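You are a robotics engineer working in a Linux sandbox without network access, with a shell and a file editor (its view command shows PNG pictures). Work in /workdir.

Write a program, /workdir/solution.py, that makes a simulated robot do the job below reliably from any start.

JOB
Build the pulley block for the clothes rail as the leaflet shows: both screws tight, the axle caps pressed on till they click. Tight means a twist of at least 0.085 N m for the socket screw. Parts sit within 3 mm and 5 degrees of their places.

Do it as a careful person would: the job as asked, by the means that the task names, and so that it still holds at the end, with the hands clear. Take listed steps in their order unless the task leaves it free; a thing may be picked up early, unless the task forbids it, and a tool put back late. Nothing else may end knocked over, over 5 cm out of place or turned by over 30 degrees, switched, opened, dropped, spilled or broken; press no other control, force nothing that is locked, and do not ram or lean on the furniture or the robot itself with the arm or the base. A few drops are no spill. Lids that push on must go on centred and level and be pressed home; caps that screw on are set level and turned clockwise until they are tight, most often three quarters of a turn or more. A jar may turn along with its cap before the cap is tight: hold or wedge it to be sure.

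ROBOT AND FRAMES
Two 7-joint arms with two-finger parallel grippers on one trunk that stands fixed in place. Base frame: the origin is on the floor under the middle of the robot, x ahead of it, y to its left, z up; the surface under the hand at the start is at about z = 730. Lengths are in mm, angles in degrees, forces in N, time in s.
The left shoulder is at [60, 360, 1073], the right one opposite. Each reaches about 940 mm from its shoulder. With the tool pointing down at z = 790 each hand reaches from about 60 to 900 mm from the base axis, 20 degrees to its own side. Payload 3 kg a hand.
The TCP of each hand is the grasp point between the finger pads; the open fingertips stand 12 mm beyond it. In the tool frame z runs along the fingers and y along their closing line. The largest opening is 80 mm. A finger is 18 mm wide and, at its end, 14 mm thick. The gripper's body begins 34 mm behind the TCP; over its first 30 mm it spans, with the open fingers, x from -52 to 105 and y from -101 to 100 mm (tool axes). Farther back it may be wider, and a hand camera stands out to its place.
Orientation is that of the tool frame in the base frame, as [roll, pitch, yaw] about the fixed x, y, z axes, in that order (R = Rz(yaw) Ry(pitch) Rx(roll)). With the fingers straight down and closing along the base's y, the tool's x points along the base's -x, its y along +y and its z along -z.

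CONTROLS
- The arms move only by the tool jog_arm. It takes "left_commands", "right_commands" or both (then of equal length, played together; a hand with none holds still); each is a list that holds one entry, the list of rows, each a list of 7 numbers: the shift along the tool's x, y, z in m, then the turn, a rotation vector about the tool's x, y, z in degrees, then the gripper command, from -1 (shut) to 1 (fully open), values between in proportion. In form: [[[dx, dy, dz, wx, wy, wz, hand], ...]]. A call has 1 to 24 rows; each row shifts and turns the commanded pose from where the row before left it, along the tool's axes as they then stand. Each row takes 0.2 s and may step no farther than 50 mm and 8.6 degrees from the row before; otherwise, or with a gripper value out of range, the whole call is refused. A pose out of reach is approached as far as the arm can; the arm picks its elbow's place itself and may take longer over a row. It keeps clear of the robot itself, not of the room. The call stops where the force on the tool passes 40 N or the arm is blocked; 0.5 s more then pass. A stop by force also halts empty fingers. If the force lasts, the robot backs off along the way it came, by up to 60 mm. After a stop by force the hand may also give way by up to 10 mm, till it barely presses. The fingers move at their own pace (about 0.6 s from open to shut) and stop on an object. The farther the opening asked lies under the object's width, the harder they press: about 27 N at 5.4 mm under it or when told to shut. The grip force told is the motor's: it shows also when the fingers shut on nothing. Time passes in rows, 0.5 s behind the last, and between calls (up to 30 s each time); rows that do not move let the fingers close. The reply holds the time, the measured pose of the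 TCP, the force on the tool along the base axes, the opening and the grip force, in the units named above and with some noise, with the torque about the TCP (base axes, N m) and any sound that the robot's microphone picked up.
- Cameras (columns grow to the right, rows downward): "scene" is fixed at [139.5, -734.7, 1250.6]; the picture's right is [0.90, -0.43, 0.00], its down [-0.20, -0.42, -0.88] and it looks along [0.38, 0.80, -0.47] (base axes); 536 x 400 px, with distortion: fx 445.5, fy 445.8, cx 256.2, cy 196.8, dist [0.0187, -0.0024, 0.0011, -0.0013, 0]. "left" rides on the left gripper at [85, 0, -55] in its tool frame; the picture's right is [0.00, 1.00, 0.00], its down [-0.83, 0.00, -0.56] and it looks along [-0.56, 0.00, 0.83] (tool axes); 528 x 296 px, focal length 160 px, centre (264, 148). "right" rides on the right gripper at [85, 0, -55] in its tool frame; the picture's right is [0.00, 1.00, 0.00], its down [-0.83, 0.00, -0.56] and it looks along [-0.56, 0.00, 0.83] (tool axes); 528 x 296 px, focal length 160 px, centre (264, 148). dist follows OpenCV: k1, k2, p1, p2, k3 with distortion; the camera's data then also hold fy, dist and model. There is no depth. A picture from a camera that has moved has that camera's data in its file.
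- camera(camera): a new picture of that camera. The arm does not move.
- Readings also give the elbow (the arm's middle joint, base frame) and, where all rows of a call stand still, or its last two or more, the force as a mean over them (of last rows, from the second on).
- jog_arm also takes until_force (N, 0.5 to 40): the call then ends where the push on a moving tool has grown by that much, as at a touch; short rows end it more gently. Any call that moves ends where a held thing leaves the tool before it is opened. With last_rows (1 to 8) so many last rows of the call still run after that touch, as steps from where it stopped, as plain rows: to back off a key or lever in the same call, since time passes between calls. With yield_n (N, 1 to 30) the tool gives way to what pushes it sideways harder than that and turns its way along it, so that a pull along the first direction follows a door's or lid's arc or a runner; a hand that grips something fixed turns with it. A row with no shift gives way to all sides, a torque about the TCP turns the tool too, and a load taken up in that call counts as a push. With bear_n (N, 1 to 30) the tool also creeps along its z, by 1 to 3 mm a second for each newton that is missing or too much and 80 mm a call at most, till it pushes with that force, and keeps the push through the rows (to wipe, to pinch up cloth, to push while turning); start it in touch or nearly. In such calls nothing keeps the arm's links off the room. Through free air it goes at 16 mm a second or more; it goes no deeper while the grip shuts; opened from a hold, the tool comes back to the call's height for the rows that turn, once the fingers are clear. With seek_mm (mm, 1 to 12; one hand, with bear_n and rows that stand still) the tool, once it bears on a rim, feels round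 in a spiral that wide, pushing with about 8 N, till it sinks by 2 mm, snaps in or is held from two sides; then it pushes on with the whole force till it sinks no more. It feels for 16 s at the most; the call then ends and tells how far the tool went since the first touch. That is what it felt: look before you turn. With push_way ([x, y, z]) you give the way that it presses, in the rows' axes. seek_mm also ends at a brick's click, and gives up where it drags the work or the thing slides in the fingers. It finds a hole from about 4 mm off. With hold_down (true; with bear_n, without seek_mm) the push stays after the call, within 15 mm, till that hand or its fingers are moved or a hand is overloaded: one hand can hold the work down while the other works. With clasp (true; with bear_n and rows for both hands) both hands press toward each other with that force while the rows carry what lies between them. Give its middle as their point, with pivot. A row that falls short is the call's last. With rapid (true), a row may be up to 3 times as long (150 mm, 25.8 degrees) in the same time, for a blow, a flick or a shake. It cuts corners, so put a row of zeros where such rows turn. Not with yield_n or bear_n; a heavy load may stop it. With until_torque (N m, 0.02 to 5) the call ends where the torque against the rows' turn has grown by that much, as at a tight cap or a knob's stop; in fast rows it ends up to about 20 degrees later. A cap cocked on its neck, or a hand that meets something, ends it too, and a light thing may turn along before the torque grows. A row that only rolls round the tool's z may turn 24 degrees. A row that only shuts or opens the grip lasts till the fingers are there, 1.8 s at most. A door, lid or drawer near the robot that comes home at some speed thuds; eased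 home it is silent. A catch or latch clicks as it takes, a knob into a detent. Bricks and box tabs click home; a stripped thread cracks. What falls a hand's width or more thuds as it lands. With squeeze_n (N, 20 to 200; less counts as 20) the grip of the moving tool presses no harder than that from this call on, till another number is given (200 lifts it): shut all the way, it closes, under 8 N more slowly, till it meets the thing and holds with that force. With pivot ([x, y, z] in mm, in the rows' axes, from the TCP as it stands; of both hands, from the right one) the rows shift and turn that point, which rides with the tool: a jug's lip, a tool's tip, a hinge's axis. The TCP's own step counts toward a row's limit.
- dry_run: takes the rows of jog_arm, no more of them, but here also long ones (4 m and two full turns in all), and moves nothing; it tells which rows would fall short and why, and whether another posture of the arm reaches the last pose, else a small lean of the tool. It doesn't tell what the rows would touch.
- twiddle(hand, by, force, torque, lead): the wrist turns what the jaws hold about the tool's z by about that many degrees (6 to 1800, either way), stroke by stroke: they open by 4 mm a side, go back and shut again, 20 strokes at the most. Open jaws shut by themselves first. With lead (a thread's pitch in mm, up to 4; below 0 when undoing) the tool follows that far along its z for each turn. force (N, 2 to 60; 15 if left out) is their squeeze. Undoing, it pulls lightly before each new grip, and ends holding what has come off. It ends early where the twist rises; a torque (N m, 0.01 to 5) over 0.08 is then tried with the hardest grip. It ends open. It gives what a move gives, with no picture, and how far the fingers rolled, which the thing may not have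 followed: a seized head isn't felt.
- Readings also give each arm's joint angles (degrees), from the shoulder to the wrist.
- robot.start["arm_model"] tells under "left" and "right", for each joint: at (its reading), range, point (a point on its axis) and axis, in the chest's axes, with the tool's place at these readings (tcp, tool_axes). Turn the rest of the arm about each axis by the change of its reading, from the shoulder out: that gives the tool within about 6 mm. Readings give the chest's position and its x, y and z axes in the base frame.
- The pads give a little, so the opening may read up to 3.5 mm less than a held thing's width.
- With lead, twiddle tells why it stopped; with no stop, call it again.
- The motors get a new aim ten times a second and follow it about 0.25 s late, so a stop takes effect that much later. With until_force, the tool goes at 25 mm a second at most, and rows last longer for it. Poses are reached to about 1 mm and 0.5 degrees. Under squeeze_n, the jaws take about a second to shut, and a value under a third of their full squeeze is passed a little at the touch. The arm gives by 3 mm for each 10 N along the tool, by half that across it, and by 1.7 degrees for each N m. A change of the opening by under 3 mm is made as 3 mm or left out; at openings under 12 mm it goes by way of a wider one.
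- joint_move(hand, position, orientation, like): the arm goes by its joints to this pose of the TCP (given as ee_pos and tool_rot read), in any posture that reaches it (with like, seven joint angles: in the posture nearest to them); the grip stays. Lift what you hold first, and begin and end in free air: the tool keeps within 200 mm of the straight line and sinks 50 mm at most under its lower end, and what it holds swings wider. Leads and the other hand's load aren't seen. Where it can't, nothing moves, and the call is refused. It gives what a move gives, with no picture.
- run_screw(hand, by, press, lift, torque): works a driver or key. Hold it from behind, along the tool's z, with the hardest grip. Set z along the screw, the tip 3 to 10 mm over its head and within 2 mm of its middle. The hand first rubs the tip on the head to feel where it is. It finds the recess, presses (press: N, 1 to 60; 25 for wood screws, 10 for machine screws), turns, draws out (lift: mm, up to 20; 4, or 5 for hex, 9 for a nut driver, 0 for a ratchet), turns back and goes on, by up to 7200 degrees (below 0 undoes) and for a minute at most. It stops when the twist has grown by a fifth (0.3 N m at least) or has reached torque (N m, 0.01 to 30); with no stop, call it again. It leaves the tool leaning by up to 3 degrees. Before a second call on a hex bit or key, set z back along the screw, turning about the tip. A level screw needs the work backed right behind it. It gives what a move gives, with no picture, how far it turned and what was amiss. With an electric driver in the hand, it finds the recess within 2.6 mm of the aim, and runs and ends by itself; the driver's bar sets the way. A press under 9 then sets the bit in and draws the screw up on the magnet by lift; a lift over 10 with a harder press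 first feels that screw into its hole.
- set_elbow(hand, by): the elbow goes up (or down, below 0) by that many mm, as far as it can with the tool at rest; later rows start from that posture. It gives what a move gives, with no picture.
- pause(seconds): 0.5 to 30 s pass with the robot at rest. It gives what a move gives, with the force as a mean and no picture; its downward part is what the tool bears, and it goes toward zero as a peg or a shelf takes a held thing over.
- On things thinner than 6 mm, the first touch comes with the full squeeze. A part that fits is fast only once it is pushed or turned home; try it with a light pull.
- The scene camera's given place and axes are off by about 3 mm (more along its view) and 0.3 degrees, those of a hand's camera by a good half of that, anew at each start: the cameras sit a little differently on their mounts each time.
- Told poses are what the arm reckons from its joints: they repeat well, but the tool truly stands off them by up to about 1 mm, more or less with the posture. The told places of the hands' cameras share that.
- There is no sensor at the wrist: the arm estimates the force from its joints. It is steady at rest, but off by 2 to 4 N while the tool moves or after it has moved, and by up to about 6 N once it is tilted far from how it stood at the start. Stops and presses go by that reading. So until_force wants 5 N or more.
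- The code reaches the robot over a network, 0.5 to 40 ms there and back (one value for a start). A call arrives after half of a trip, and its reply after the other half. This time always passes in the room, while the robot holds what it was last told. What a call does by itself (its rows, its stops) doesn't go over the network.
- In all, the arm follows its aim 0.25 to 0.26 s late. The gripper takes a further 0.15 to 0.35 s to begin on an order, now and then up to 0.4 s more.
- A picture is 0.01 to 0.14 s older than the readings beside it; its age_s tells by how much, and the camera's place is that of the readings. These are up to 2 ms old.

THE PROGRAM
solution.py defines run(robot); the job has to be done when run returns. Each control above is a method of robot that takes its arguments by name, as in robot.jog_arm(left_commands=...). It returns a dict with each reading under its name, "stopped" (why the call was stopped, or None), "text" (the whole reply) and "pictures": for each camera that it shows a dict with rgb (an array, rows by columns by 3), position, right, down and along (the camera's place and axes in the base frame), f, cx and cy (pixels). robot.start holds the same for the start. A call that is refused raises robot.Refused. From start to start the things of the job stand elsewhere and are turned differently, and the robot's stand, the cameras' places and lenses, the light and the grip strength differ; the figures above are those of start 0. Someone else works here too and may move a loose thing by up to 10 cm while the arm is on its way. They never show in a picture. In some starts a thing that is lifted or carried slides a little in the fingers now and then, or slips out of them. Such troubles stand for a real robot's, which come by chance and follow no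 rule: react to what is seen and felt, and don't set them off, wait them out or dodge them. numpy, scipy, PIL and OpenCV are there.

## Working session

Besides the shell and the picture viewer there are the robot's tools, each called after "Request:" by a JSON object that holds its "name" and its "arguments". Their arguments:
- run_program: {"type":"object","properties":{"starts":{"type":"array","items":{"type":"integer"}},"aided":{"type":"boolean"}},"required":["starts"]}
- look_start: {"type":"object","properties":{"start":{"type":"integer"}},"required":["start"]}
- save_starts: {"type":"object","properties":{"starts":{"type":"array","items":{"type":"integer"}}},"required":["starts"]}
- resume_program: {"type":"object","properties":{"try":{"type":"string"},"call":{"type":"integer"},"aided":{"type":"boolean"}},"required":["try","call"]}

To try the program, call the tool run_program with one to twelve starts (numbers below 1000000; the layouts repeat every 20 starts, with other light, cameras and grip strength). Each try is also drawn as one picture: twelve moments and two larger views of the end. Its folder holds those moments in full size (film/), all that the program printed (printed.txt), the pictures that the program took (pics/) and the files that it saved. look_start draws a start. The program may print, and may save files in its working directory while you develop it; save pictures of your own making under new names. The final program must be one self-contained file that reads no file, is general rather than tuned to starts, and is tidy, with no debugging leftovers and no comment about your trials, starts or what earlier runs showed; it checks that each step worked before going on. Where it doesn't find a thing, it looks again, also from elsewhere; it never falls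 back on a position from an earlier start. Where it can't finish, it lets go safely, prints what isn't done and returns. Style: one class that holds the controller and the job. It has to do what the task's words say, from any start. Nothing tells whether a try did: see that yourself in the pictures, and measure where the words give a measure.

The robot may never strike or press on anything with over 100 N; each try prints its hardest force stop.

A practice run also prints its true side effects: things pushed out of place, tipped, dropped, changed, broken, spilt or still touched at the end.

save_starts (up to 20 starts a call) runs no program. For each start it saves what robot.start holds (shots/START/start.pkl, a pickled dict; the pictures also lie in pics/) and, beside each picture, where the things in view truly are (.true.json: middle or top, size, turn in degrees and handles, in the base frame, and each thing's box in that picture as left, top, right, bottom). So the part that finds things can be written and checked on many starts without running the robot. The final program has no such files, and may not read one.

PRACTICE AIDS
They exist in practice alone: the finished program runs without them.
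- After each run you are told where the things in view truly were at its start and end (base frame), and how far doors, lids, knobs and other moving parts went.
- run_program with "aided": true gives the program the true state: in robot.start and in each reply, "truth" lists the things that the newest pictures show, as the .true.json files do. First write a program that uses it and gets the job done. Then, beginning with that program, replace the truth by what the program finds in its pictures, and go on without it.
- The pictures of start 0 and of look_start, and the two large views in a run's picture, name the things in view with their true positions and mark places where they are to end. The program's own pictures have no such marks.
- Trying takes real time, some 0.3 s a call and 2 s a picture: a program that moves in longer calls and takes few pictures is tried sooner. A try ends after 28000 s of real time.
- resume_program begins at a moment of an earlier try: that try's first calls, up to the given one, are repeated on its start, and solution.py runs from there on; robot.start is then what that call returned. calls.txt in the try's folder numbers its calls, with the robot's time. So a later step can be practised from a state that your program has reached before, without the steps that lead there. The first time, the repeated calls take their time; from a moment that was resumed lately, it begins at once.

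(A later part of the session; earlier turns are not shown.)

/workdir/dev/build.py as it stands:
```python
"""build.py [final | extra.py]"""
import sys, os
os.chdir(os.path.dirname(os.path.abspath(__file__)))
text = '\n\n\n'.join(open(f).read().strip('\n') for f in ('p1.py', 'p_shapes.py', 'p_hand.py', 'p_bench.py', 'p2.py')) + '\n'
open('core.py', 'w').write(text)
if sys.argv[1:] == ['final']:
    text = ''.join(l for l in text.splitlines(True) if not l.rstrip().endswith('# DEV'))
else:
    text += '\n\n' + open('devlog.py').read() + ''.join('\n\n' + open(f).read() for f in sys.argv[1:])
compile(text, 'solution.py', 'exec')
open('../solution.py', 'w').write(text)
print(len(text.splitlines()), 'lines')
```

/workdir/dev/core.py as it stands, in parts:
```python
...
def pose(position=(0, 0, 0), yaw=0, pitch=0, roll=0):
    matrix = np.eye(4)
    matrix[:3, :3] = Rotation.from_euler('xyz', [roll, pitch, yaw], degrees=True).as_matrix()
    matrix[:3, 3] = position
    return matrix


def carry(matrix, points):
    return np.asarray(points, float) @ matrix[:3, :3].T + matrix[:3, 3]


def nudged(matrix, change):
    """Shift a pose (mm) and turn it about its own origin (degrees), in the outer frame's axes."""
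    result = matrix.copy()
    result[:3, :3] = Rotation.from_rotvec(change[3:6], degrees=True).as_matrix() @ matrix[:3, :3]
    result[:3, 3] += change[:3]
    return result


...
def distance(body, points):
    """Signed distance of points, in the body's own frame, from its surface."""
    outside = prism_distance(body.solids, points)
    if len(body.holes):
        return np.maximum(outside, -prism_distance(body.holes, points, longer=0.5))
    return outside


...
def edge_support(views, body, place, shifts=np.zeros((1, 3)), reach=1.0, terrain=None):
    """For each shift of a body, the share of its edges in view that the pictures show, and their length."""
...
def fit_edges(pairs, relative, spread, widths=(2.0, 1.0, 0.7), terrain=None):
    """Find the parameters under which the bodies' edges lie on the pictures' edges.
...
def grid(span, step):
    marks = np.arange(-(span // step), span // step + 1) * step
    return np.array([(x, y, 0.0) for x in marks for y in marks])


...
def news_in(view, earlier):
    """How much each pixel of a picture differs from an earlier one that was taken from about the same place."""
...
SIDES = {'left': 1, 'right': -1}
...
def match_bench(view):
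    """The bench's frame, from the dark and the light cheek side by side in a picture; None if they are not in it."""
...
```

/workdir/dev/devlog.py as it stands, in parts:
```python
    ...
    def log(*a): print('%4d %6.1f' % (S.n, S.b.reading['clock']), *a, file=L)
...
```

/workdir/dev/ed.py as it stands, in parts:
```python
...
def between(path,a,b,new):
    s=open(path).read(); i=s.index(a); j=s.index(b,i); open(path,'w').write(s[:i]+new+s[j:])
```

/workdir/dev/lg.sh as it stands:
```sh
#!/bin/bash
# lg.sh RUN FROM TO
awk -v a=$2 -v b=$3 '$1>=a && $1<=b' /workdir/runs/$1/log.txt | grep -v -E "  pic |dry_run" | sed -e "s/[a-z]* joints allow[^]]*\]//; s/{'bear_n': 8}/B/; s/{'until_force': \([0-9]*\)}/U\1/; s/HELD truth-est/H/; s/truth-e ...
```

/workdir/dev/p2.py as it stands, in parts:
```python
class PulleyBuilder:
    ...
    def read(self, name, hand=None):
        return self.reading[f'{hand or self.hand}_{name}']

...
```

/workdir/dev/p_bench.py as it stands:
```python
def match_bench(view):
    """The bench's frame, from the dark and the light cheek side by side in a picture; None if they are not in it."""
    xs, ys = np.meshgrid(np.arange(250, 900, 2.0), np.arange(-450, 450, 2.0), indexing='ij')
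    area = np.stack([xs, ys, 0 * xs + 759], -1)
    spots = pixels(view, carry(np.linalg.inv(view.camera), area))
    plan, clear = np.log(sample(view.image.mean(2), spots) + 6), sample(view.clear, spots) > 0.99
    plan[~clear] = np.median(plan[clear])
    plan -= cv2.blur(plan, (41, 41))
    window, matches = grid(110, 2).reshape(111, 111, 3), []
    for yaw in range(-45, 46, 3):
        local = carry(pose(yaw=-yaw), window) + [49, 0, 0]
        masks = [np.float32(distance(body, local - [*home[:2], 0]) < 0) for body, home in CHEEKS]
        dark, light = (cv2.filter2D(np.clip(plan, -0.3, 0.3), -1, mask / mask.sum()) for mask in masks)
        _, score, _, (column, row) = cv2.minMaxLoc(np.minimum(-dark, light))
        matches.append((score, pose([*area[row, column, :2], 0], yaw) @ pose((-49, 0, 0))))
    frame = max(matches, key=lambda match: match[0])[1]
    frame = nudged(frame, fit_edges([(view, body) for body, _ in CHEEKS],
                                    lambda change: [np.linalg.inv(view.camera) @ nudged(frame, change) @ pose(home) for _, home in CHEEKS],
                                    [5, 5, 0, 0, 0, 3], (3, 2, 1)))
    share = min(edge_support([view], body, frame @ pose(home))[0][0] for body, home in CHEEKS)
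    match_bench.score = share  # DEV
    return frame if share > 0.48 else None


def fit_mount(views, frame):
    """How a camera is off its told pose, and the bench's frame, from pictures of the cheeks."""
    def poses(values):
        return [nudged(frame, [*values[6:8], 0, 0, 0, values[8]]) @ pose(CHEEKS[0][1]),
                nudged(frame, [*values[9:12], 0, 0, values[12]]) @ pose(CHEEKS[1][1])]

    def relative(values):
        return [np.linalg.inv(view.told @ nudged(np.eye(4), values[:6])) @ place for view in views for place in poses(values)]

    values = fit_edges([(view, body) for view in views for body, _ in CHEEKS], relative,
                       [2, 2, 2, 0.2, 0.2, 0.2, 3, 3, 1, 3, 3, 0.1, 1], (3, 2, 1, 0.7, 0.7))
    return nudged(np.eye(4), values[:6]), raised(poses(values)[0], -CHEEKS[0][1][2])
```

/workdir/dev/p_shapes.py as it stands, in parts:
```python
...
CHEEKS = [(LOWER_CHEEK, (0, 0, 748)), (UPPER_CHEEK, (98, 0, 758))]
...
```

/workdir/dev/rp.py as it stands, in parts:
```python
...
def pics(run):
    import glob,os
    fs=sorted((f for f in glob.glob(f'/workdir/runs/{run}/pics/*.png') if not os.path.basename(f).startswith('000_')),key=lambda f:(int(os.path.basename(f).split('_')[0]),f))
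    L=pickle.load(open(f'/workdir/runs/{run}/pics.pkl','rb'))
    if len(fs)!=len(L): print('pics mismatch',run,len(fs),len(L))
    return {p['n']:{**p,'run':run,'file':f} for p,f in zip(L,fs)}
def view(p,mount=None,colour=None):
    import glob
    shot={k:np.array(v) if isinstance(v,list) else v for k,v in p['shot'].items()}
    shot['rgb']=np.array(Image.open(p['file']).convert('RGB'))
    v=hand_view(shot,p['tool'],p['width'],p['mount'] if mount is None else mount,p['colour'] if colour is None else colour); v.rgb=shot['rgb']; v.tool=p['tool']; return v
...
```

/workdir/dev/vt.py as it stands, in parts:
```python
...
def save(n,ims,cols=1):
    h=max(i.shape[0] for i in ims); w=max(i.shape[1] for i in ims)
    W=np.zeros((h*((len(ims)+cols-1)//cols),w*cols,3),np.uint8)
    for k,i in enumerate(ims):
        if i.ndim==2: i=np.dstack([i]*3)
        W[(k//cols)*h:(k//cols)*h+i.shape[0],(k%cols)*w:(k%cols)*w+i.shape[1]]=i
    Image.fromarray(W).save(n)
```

```bash
cd /workdir/dev; ./lg.sh 028_start194 0 20 150 | head -32; grep -h "stops so far: 1" ../runs/028_start19[56]/log.txt ../runs/028_start203/log.txt | grep -E "^ *(352|144|520) " | cut -c1-330; ./lg.sh 028_start203 520 532 120
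```

```text
 0 0.0 DRILL ['upper cheek', 'upper cheek', 'socket screw']
 1 3.0 l 12 [329.8 450. 1000.8] [0.1 -0.1 -0.1] F [1.8, -1.0, 0.8] w 79.9 
 2 5.1 r 8 [499.5 -40. 1030.2] [0. 0.1 -0. ] F [0.0, -1.2, 0.6] w 79.9 
 4 6.7 r 1 [499.3 -40.1 1035.3] [0. 0.1 -0.1] F [0.6, -0.2, 0.8] w 79.9 
 5 8.8 r 8 [599.4 -200.1 1059.6] [0. 0.1 -0. ] F [-1.7, 0.8, -0.9] w 79.9 
 7 12.3 r 11 [599.9 59.8 1059.8] [0. 0.1 -0.1] F [-2.6, -2.1, 0.5] w 79.9 
 9 15.8 r 11 [380.4 -100.1 999. ] [0. 0.1 -0.1] F [-1.6, 0.0, 0.6] w 79.9 
 10 15.8 CALIBRATE right
 11 19.2 r 10 [429.8 -343.4 959.4] [0. 0.2 -0. ] F [-2.3, 0.7, 0.7] w 79.9 
 13 21.5 r 8 [539.1 -203.1 949.4] [-0.1 -0.2 0. ] F [-0.9, -0.1, 0.7] w 79.9 
 15 23.9 r 9 [338.7 -174.2 949.4] [-0.1 -0.2 0. ] F [0.1, 0.5, 2.5] w 79.9 
 17 26.6 r 11 [517.3 -3. 830.2] [-70.1 0.1 0.1] F [-1.9, -1.2, 0.4] w 79.9 
 19 29.4 r 11 [553.6 -3.3 830.3] [-0.1 0.1 -0.1] F [-1.4, -0.4, 0.3] w 79.9 
 144  247.0   jog l 11 {'until_force': 6} [374.1  28.6 756.6] [-181.4   20.1    0.1] F [0.5, 1.4, 0.7] Mz 0.0 w 49.1 HELD truth-est [0.8 0.4 0.4] tilt 1 yaw 62 stops so far: 1, the hardest at 40 N | stopped in row 11 (left hand): the force on the tool passed its limit a
 352  578.3   jog r 22  [474.8  21.1 797.5] [208.   -0.3   0.1] F [-1.1, -3.1, 1.6] Mz -0.15 w 19.7  stops so far: 1, the hardest at 40 N
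 520  942.6   jog r 14 {'until_force': 6} [474.5  21.6 903. ] [157.   -0.7   0.7] F [0.3, -1.1, 1.4] Mz 0.02 w 26.2 HELD truth-est [0.5 0.5 0.3] tilt 1 yaw -83 stops so far: 1, the hardest at 40 N | stopped in row 13 (right hand): the force on the tool changed by as muc
 520 1143.3   jog r 22  [475.5 -16.5 796.6] [-34.8  -0.1  -0.1] F [-1.6, 0.2, -0.3] Mz 0.08 w 16.8  stops so far: 1, the hardest at 40 N | stopped in row 12 (right hand): the force on the tool passed its limit 
 520 1143.3 r 22 [475.5 -16.5 796.6] [-34.8 -0.1 -0.1] F [-1.6, 0.2, -0.3] w 16.8 
 520 1143.3 SNAG RuntimeError('the hand was stopped in a stroke')
 520 1143.3 RUN_IN right (0, -65, 772.5)
 521 1144.5 r 1 [474.5 -16.7 817.5] [-34.8 -0.1 -0.1] F [-2.3, 0.0, -1.7] w 20.7 
 522 1149.9 r 24 [474.7 -16.4 817.3] [150.8 0.2 0.1] F [-2.6, 0.0, -0.9] w 20.7 
 523 1152.2 r 9 [475.1 -16.6 817.6] [204.7 0.1 0.2] F [-1.9, 1.0, -0.6] w 20.7 
 524 1153.7 r 5 U7 [475.1 -16.5 797.9] [204.7 0.1 0.1] F [-3.0, 0.1, 0.7] w 20.7 
 525 1159.4 r 22 [475. -15.8 797.8] [205.3 0.2 0.2] F [-3.4, 0.1, 0.4] w 19.5 
 526 1165.2 r 22 [475.6 -16. 798.2] [204.9 -0. 0.1] F [-3.4, -0.5, -1.3] w 20.7 
 527 1171.0 r 22 [474.8 -15.6 798.6] [204.9 -0.1 -0. ] F [-1.3, -0.6, -0.8] w 20.3 
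 528 1176.6 r 22 [475.2 -16.6 798.1] [204.8 -0.1 0.1] F [-1.8, -0.5, -0.9] w 20.3 
 529 1181.9 r 22 [475.3 -15.8 797.9] [205.3 -0.1 -0. ] F [-3.4, 0.3, -0.1] w 20.3 
 530 1187.6 r 22 [475.1 -16.2 798.2] [205. 0.1 -0.1] F [-2.0, 0.7, 0.5] w 19.5 
 531 1193.1 r 22 [475.1 -16. 798.3] [205.2 0.1 0.2] F [-2.4, 0.6, -1.4] w 19.5 
 532 1198.9 r 22 [475.5 -16.1 798.4] [205.4 0.3 0.2] F [-2.5, 0.7, -1.4] w 20.7 
```

```bash
cd /workdir/dev; cat > t_b3.py <<'E'
from rp import *
import sys,glob
import core
rows=[]
for r in sorted(glob.glob('../runs/02[4568]_*')):
    r=r.split('/')[-1]; P=pics(r); ks=sorted(P)
    k=ks[0]; V=view(P[k],np.eye(4)); f=match_bench(V); rows.append((round(float(core.match_bench.score),2),r[-3:]))
print(sorted(rows)[:12])
P=pics('028_start194'); ims=[]
for k in sorted(P):
    if k>45 : break
    p=P[k]
    if p['tool'][2,3]>990:
        V=view(p,np.eye(4)); f=match_bench(V); print(k,p['tool'][:3,3],core.match_bench.score,None if f is None else f[:2,3])
        ims.append(V.rgb)
Image.fromarray(np.vstack([np.hstack(ims[:2]),np.hstack(ims[2:4])])).save('../a.png')
E
python3 t_b3.py; ./lg.sh 028_start194 20 45 150 | grep -E "mount|SNAG|CALIB"
```

```text
[(0.14, '163'), (0.22, '179'), (0.23, '161'), (0.24, '159'), (0.24, '199'), (0.25, '200'), (0.26, '156'), (0.26, '203'), (0.27, '174'), (0.28, '173'), (0.29, '154'), (0.29, '177')]
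3 [ 499.5  -40.  1030.2] 0.3011929333670741 None
6 [ 599.4 -200.1 1059.6] 0.16730465393406127 None
8 [ 599.9   59.8 1059.8] 0.20094959162260137 None
10 [ 380.4 -100.1  999. ] 0.6444602073859562 [468.9  -3.5]
40 [ 499.9  -40.5 1030.3] 0.17750914096420833 None
43 [ 600.4 -200.4 1060.2] 0.08325867693741326 None
45 [ 599.9   60.7 1060.2] 0.10029070481010594 None
 22 32.8 mount [0.1 0.9 -5.9] frame [472.5 -0.9] -0.04 T [2.5 -0.1 0. ] tilt 0 yaw -90 score 0.6444602073859562
 24 39.1 CALIBRATE left
 36 54.4 SNAG RuntimeError('the pictures of the cheeks do not agree')
```

View /workdir/a.png

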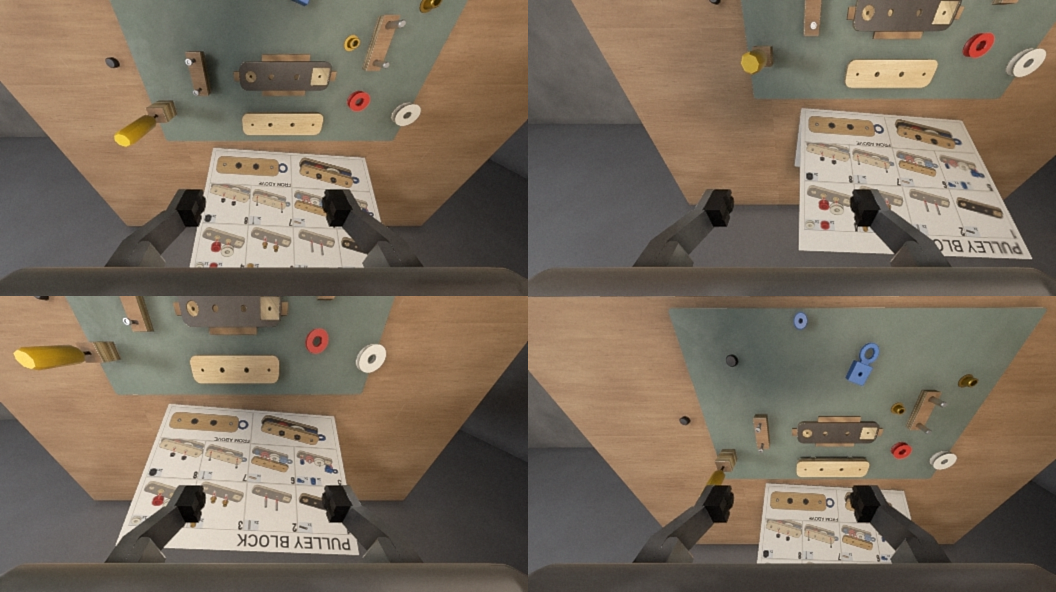

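```bash
cd /workdir/dev; cat > t_b4.py <<'E'
from rp import *
import sys,glob,re
import core
out=[]
for r in sorted(glob.glob('../runs/02[568]_*')):
    r=r.split('/')[-1]; P=pics(r); ks=sorted(P); true=P[ks[30]]['frame']
    res=[]
    for k in ks[:4]:
        if P[k]['tool'][2,3]<990: break
        V=view(P[k],np.eye(4)); t=time.time(); f=match_bench(V); res.append('%.2f%s'%(core.match_bench.score,'' if f is None else '/%.0f'%np.linalg.norm((f-true)[:2,3])))
    out.append(r[-3:]+':'+','.join(res))
print(' '.join(out), '%.1fs'%(time.time()-t))
E
python3 t_b4.py
```

```text
156:0.26,0.10,0.32,0.66/2 157:0.73/3 158:0.78/2 159:0.24,0.26,0.21,0.74/2 160:0.67/1 161:0.23,0.19,0.24,0.65/3 162:0.33,0.09,0.27,0.69/1 163:0.14,0.30,0.24,0.75/2 164:0.79/4 165:0.73/3 166:0.80/4 167:0.69/3 168:0.68/0 169:0.67/2 170:0.72/5 171:0.73/3 172:0.68/2 173:0.28,0.27,0.21,0.71/1 174:0.27,0.18,0.17,0.68/4 175:0.71/4 176:0.64/2 177:0.29,0.20,0.17,0.62/2 178:0.68/5 179:0.22,0.24,0.21,0.71/3 192:0.68/4 193:0.29,0.28,0.27,0.76/3 194:0.30,0.17,0.20,0.64/4 195:0.70/2 196:0.31,0.12,0.29,0.73/2 197:0.71/5 198:0.68/2 199:0.24,0.25,0.21,0.72/4 200:0.25,0.19,0.17,0.65/5 201:0.65/2 202:0.68/3 203:0.26,0.30,0.09,0.66/2 0.6s
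```

```bash
cd /workdir/dev; cat > /tmp/e.py <<'E'
from ed import *
between('p_bench.py', "    window, matches = grid(110, 2)", "def fit_mount", """    window, yaws, scores = grid(110, 2).reshape(111, 111, 3), range(-45, 46, 3), []
    for yaw in yaws:
        local = carry(pose(yaw=-yaw), window) + [49, 0, 0]
        masks = [np.float32(distance(body, local - [*home[:2], 0]) < 0) for body, home in CHEEKS]
        dark, light = (cv2.filter2D(np.clip(plan, -0.3, 0.3), -1, mask / mask.sum()) for mask in masks)
        scores.append(np.minimum(-dark, light))
    scores = np.array(scores)
    for _ in range(12):
        turn, row, column = np.unravel_index(np.argmax(scores), scores.shape)
        scores[:, np.linalg.norm(area - area[row, column], axis=2) < 40] = -1
        frame = pose([*area[row, column, :2], 0], yaws[turn]) @ pose((-49, 0, 0))
        frame = nudged(frame, fit_edges([(view, body) for body, _ in CHEEKS],
                                        lambda change: [np.linalg.inv(view.camera) @ nudged(frame, change) @ pose(home) for _, home in CHEEKS],
                                        [5, 5, 0, 0, 0, 3], (3, 2, 1)))
        match_bench.score = min(edge_support([view], body, frame @ pose(home))[0][0] for body, home in CHEEKS); match_bench.n = _  # DEV
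        if all(edge_support([view], body, frame @ pose(home))[0][0] > 0.48 for body, home in CHEEKS):
            return frame
    return None


""")
E
PYTHONPATH=. python3 /tmp/e.py; tail -22 p_bench.py | head -12; python3 build.py; sed -i "s/res.append('%.2f%s'%(core.match_bench.score,/res.append('%.2f#%d%s'%(core.match_bench.score,core.match_bench.n,/" t_b4.py; python3 t_b4.py; cat ed.py
```

```text
        frame = pose([*area[row, column, :2], 0], yaws[turn]) @ pose((-49, 0, 0))
        frame = nudged(frame, fit_edges([(view, body) for body, _ in CHEEKS],
                                        lambda change: [np.linalg.inv(view.camera) @ nudged(frame, change) @ pose(home) for _, home in CHEEKS],
                                        [5, 5, 0, 0, 0, 3], (3, 2, 1)))
        match_bench.score = min(edge_support([view], body, frame @ pose(home))[0][0] for body, home in CHEEKS); match_bench.n = _  # DEV
        if all(edge_support([view], body, frame @ pose(home))[0][0] > 0.48 for body, home in CHEEKS):
            return frame
    return None


def fit_mount(views, frame):
    """How a camera is off its told pose, and the bench's frame, from pictures of the cheeks."""
1500 lines
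156:0.56#1/3,0.09#11,0.13#11,0.66#0/2 157:0.73#0/3 158:0.78#0/2 159:0.64#1/1,0.66#2/2,0.51#1/1,0.74#0/2 160:0.67#0/1 161:0.22#11,0.09#11,0.07#11,0.65#0/3 162:0.66#1/1,0.09#11,0.18#11,0.69#0/1 163:0.11#11,0.67#3/3,0.52#1/2,0.75#0/2 164:0.79#0/4 165:0.73#0/3 166:0.80#0/4 167:0.69#0/3 168:0.68#0/0 169:0.67#0/2 170:0.72#0/5 171:0.73#0/3 172:0.68#0/2 173:0.27#11,0.71#3/3,0.51#7/3,0.71#0/1 174:0.57#1/3,0.13#11,0.22#11,0.68#0/4 175:0.71#0/4 176:0.64#0/2 177:0.57#1/2,0.13#11,0.20#11,0.62#0/2 178:0.68#0/5 179:0.18#11,0.65#2/3,0.21#11,0.71#0/3 192:0.68#0/4 193:0.64#4/2,0.69#2/3,0.56#4/2,0.76#0/3 194:0.63#1/1,0.20#11,0.14#11,0.64#0/4 195:0.70#0/2 196:0.72#1/2,0.11#11,0.13#11,0.73#0/2 197:0.71#0/5 198:0.68#0/2 199:0.54#3/4,0.64#2/3,0.21#11,0.72#0/4 200:0.55#1/5,0.12#11,0.16#11,0.65#0/5 201:0.65#0/2 202:0.68#0/3 203:0.18#11,0.67#3/3,0.49#1/2,0.66#0/2 0.6s
def sub(path, old, new):
    s=open(path).read(); assert s.count(old)==1,(path,old,s.count(old)); open(path,'w').write(s.replace(old,new))
def between(path,a,b,new):
    s=open(path).read(); i=s.index(a); j=s.index(b,i); open(path,'w').write(s[:i]+new+s[j:])
```

```bash
cd /workdir/dev; for w in 0.0 0.4 1.0; do sed -i -E "s/scores.append\(.*\)$/scores.append(light - $w * dark)/" p_bench.py; python3 build.py >/dev/null; echo "w=$w"; python3 t_b4.py | tr ' ' '\n' | sed -E 's/0\.[0-9]*#//g; s/\/[0-9]+/+/g' | tr '\n' ' '; echo; done
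```

```text
w=0.0
156:0+,0+,0+,0+ 157:0+ 158:0+ 159:0+,0+,0+,0+ 160:0+ 161:0+,0+,0+,0+ 162:0+,0+,0+,0+ 163:0+,0+,0+,0+ 164:0+ 165:0+ 166:0+ 167:0+ 168:0+ 169:0+ 170:0+ 171:0+ 172:0+ 173:0+,0+,0+,0+ 174:0+,0+,0+,0+ 175:0+ 176:0+ 177:0+,11,11,0+ 178:0+ 179:0+,0+,0+,0+ 192:0+ 193:0+,0+,0+,0+ 194:0+,0+,11,0+ 195:0+ 196:0+,0+,0+,0+ 197:0+ 198:0+ 199:0+,0+,0+,0+ 200:0+,0+,0+,0+ 201:0+ 202:0+ 203:0+,0+,0+,0+ 0.6s 
w=0.4
156:0+,0+,0+,0+ 157:0+ 158:0+ 159:0+,0+,0+,0+ 160:0+ 161:0+,0+,0+,0+ 162:0+,0+,0+,0+ 163:0+,0+,0+,0+ 164:0+ 165:0+ 166:0+ 167:0+ 168:0+ 169:0+ 170:0+ 171:0+ 172:0+ 173:0+,0+,0+,0+ 174:0+,0+,0+,0+ 175:0+ 176:0+ 177:0+,11,11,0+ 178:0+ 179:0+,0+,0+,0+ 192:0+ 193:0+,0+,0+,0+ 194:0+,0+,11,0+ 195:0+ 196:0+,0+,0+,0+ 197:0+ 198:0+ 199:0+,0+,0+,0+ 200:0+,0+,0+,0+ 201:0+ 202:0+ 203:0+,0+,0+,0+ 0.5s 
w=1.0
156:0+,0+,0+,0+ 157:0+ 158:0+ 159:0+,0+,0+,0+ 160:0+ 161:0+,0+,0+,0+ 162:0+,0+,0+,0+ 163:0+,0+,0+,0+ 164:0+ 165:0+ 166:0+ 167:0+ 168:0+ 169:0+ 170:0+ 171:0+ 172:0+ 173:0+,0+,0+,0+ 174:0+,0+,0+,0+ 175:0+ 176:0+ 177:0+,11,11,0+ 178:0+ 179:0+,0+,0+,0+ 192:0+ 193:0+,0+,0+,0+ 194:0+,0+,11,0+ 195:0+ 196:0+,0+,0+,0+ 197:0+ 198:0+ 199:0+,0+,0+,0+ 200:0+,0+,0+,0+ 201:0+ 202:0+ 203:0+,0+,0+,0+ 0.5s 
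```

```bash
cd /workdir/dev; sed -i -E "s/scores.append\(.*\)$/scores.append(light - dark)/; s/for _ in range\(12\):/for _ in range(4):/" p_bench.py; python3 build.py > /dev/null; cat > t_cal3.py <<'E'
from rp import *
import sys,glob
rng=np.random.default_rng(0); bad=[]; n=0; t0=time.time()
for r in sorted(glob.glob('../runs/028_*')+glob.glob('../runs/026_start17*')):
    r=r.split('/')[-1]; P=pics(r); ks=sorted(P)
    ref={}
    for h in SIDES:
        kk=[k for k in ks if h in P[k]['file'] and P[k]['tool'][2,3]<990]
        if r.endswith('194'): kk=kk[6:]
        vs=[view(P[k],np.eye(4)) for k in kk[:6]]; m0,f0=P[kk[8]]['mount'],P[kk[8]]['frame']
        for size in 6,9:
            a=rng.random()*6.28; d=[size*np.cos(a),size*np.sin(a),0,0,0,rng.normal()*.5]
            m,f=fit_mount(vs,nudged(f0,d)); e=np.linalg.norm(np.r_[(m-m0)[:3,3],(f-f0)[:3,3]]); n+=1
            if e>0.6: bad.append('%s%s/%d:%.1f'%(r[-3:],h[0],size,e))
print(n,len(bad),*bad,'%.0fs'%(time.time()-t0))
E
python3 t_cal3.py
```

```text
88 9 170l/9:5.6 174l/9:9.3 175l/9:9.2 179l/9:9.3 192l/9:9.6 195l/9:9.6 195r/9:5.0 197l/9:5.0 199l/9:5.5 46s
```

```bash
cd /workdir/dev; sed -i 's/(3, 2, 1, 0.7, 0.7))/(6, 4, 3, 2, 1, 0.7, 0.7))/' p_bench.py; python3 build.py >/dev/null; sed -i 's/for size in 6,9:/for size in 0,6,9:/' t_cal3.py; python3 t_cal3.py
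```

```text
132 0 150s
```

```bash
cd /workdir/dev; n=$(grep "SNAG.*no longer" ../runs/028_start202/log.txt | head -1 | awk '{print $1}'); ./lg.sh 028_start202 $((n-12)) $((n+45)) 150 | grep -E "recog|ways|U7|U11|U10|SNAG|confirm|TAKE|SWEEP|SEARCH" | grep -v -E "share 0\.[012]" | head -30; python3 - <<'E'
from rp import *
P=pics('028_start199'); L=open('../runs/028_start199/log.txt').read().split('\n')
ov=[int(l.split()[0]) for l in L if 'OVERLOOK right socket' in l][:2]; print(ov)
A=[[view(P[k]) for k in sorted(P) if k>n][:4] for n in ov]
rows=[np.hstack([a.rgb[20:250,114:414],b.rgb[20:250,114:414],np.uint8(255*news_in(b,a)[20:250,114:414,None].repeat(3,2))]) for a,b in zip(*A)]
Image.fromarray(np.vstack([np.hstack(rows[:2]),np.hstack(rows[2:])])).save('../a.png')
E
```

```text
 519 957.6 recognise 2 axle cap [462.9 56.3 773.7] moved lean 90 share 0.44 merit 2.5 [(180, 1.8), (27, 1.7), (34, 1.7)] T [12.1 -81.3 18.3] tilt 0 ya
 519 957.6 TAKE left axle cap 
 519 957.6 ways 0 []
 519 957.6 SWEEP left axle cap
 521 962.9 l 8 U7 [437.4 40.2 778.4] [-51.9 0.1 0.1] F [1.4, 1.6, 1.4] w 0.0 
 522 964.6 l 19 U10 [446.5 49.5 778.1] [-52.1 0.1 -0.1] F [-2.8, -0.9, 1.4] w 0.0 STOP
 527 969.9 recognise 2 axle cap [480.3 53.3 774.7] moved lean 27 share 0.44 merit 2.3 [(90, 1.8), (90, 1.5), (18, 1.4)] T [-5.3 -78.3 17.3] tilt 0 yaw
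 527 969.9 TAKE left axle cap 
 530 974.0 confirm 1 axle cap [477. 57.8 774.7] moved [-3.2 4.4 0. ] lean 27 share 0.43 merit 1.5 T [-2. -82.8 17.3] tilt 0 yaw 52
 530 974.0 SNAG RuntimeError('the axle cap is no longer where it was')
 534 978.8 recognise 2 axle cap [475.6 52.4 773.4] moved lean 90 share 0.42 merit 2.0 [(32, 1.8), (90, 1.7), (90, 1.7)] T [-0.6 -77.4 18.6] tilt 0 yaw
 534 978.8 recognise 2 axle cap [552.9 8.6 760.9] moved lean 131 share 0.48 merit 1.8 [(0, 1.0), (36, 0.9), (37, 0.8)] T [-77.9 -33.6 31.1] tilt 0 yaw
 534 978.8 recognise 2 axle cap [351.5 173.5 751.3] moved lean 90 share 0.34 merit 0.3 [(90, 0.1), (90, 0.1), (90, 0.1)] T [123.5 -198.5 40.7] tilt 0 
 534 978.8 recognise 2 axle cap [442.3 178. 751.2] moved lean 90 share 0.30 merit 0.0 [(90, -0.0), (90, -0.2), (90, -0.8)] T [32.7 -203. 40.8] tilt 0 
 534 978.8 recognise 2 axle cap [452. 161.3 751.2] moved lean 90 share 0.35 merit 0.5 [(90, 0.3), (90, 0.2), (90, -0.0)] T [23. -186.3 40.8] tilt 0 ya
 534 978.8 recognise 2 axle cap [407.8 176.5 751.2] moved lean 90 share 0.32 merit 0.3 [(180, 0.2), (0, -0.0), (90, -0.1)] T [67.2 -201.5 40.8] tilt 0
 534 978.8 recognise 2 axle cap [339.8 108.8 751.3] moved lean 90 share 0.32 merit 0.2 [(90, -0.2), (90, -0.3), (90, -0.5)] T [135.2 -133.8 40.7] tilt
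 538 987.2 SEARCH left 
 553 1007.5 recognise 2 axle cap [537. -278.7 751.2] moved lean 90 share 0.31 merit 0.1 [(90, 0.1), (90, 0.0), (90, -0.1)] T [-93. -112.3 -15.2] tilt 
 557 1015.0 recognise 2 axle cap [540.1 -273.7 754. ] moved lean 118 share 0.45 merit 1.8 [(57, 1.8), (128, 1.7), (60, 1.6)] T [-96.1 -117.3 -18. ] ti
 557 1015.0 TAKE right axle cap 
 557 1015.0 ways 0 []
 557 1015.0 SWEEP right axle cap
 557 1015.0 SNAG RuntimeError('the hand finds no room at the axle cap')
 561 1022.2 recognise 2 axle cap [540.4 -268.2 751.2] moved lean 90 share 0.33 merit 0.4 [(90, 0.2), (90, 0.2), (180, -0.1)] T [-96.4 -122.8 -15.2] ti
 561 1022.2 recognise 2 axle cap [444.7 -391. 736.4] moved share 0.67 merit 3.9 [(90, 3.2), (180, 3.0), (90, 2.7)] T [-0.7 0. -0.4] tilt 0 yaw -114
 561 1022.2 recognise 2 axle cap [242.2 -453.6 739.2] moved lean 90 share 0.34 merit 0.3 [(90, 0.3), (90, 0.3), (90, 0.1)] T [201.8 62.6 -3.2] tilt 0 
 561 1022.2 recognise 2 axle cap [240.4 -75.5 739.3] moved lean 90 share 0.41 merit 0.6 [(90, 0.6), (90, 0.6), (90, 0.4)] T [234.6 50.5 52.7] tilt 0 y
 566 1031.5 SEARCH right 
[317, 341]
```

View /workdir/a.png

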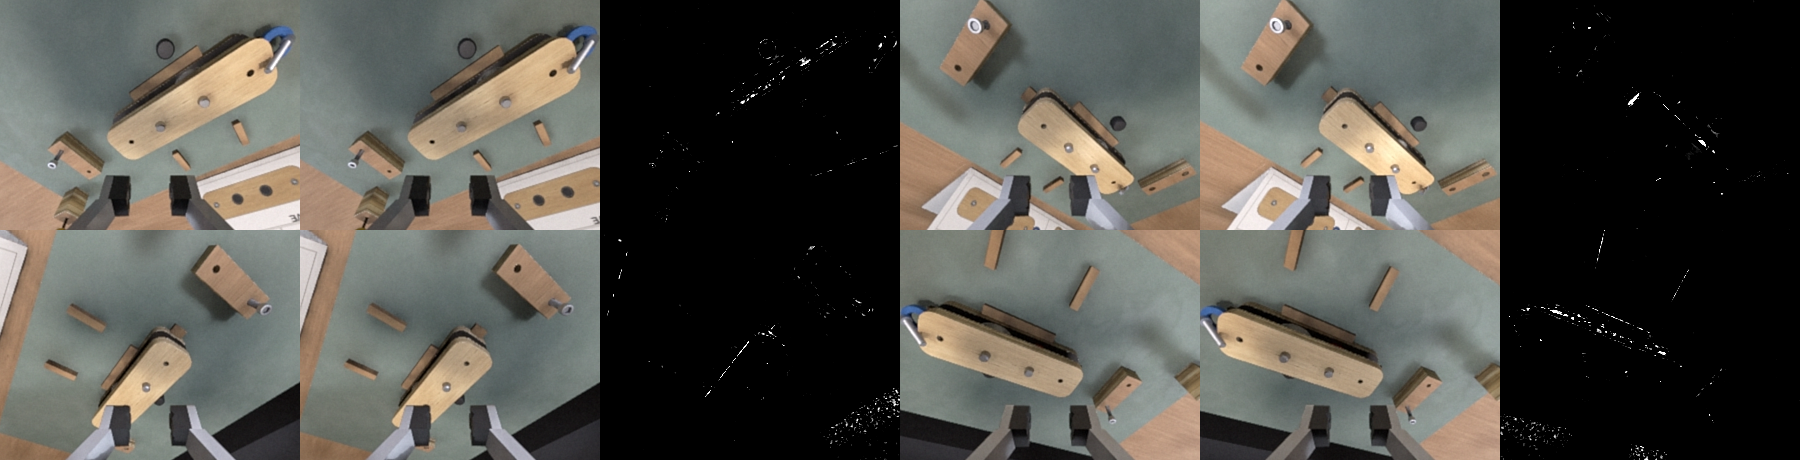

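```bash
cd /workdir; wc -l dev/*.py
```

```text
    29 dev/base0.py
    48 dev/base1.py
    12 dev/build.py
    79 dev/collect.py
  1384 dev/core.py
   114 dev/devlog.py
    58 dev/e1.py
     6 dev/e10.py
    23 dev/e2.py
     3 dev/e3.py
    42 dev/e4.py
     6 dev/e5.py
     4 dev/e6.py
    27 dev/e7.py
    16 dev/e8.py
    46 dev/e9.py
     4 dev/ed.py
    20 dev/hand_ov.py
    12 dev/held.py
    16 dev/ins.py
     6 dev/ld.py
    86 dev/mock.py
    10 dev/mont.py
   460 dev/p1.py
   314 dev/p1_old.py
   360 dev/p1_v1.py
   392 dev/p1_v2.py
   409 dev/p1_v3.py
   444 dev/p1_v4.py
   444 dev/p1_v5.py
   450 dev/p1_v6.py
   731 dev/p2.py
   562 dev/p2_v1.py
   627 dev/p2_v2.py
   675 dev/p2_v3.py
   691 dev/p2_v4.py
   701 dev/p2_v5.py
   721 dev/p2_v6.py
    40 dev/p_bench.py
    72 dev/p_hand.py
    73 dev/p_shapes.py
    31 dev/rp.py
    33 dev/shapes.py
    33 dev/shapes_old.py
    15 dev/smoke.py
     9 dev/t1.py
    16 dev/t_b3.py
    12 dev/t_b4.py
     8 dev/t_bench.py
     7 dev/t_bench2.py
    23 dev/t_cal.py
    41 dev/t_cal2.py
    15 dev/t_cal3.py
    10 dev/t_cap.py
    24 dev/t_cheek.py
    16 dev/t_col.py
    41 dev/t_col2.py
    44 dev/t_det.py
    22 dev/t_drv.py
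    23 dev/t_drv2.py
     8 dev/t_drv3.py
    13 dev/t_empty.py
    17 dev/t_gap.py
    13 dev/t_head.py
    28 dev/t_head2.py
    29 dev/t_head3.py
    32 dev/t_head4.py
    34 dev/t_head5.py
    10 dev/t_held.py
    15 dev/t_held2.py
    17 dev/t_held3.py
    18 dev/t_held4.py
    27 dev/t_ins.py
    22 dev/t_lie.py
    19 dev/t_news.py
    12 dev/t_one.py
    32 dev/t_parts.py
    35 dev/t_plan.py
    16 dev/t_push.py
    22 dev/t_sight.py
    13 dev/t_stat.py
    53 dev/t_sup.py
    15 dev/t_tilt.py
    17 dev/t_tilt2.py
    38 dev/t_tip.py
    10 dev/t_trace.py
    31 dev/tv.py
    28 dev/vt.py
    23 dev/x_cheek.py
    22 dev/x_drill.py
    21 dev/x_inhand.py
    46 dev/x_rods.py
    14 dev/x_screw.py
    37 dev/x_state.py
 11427 total
```

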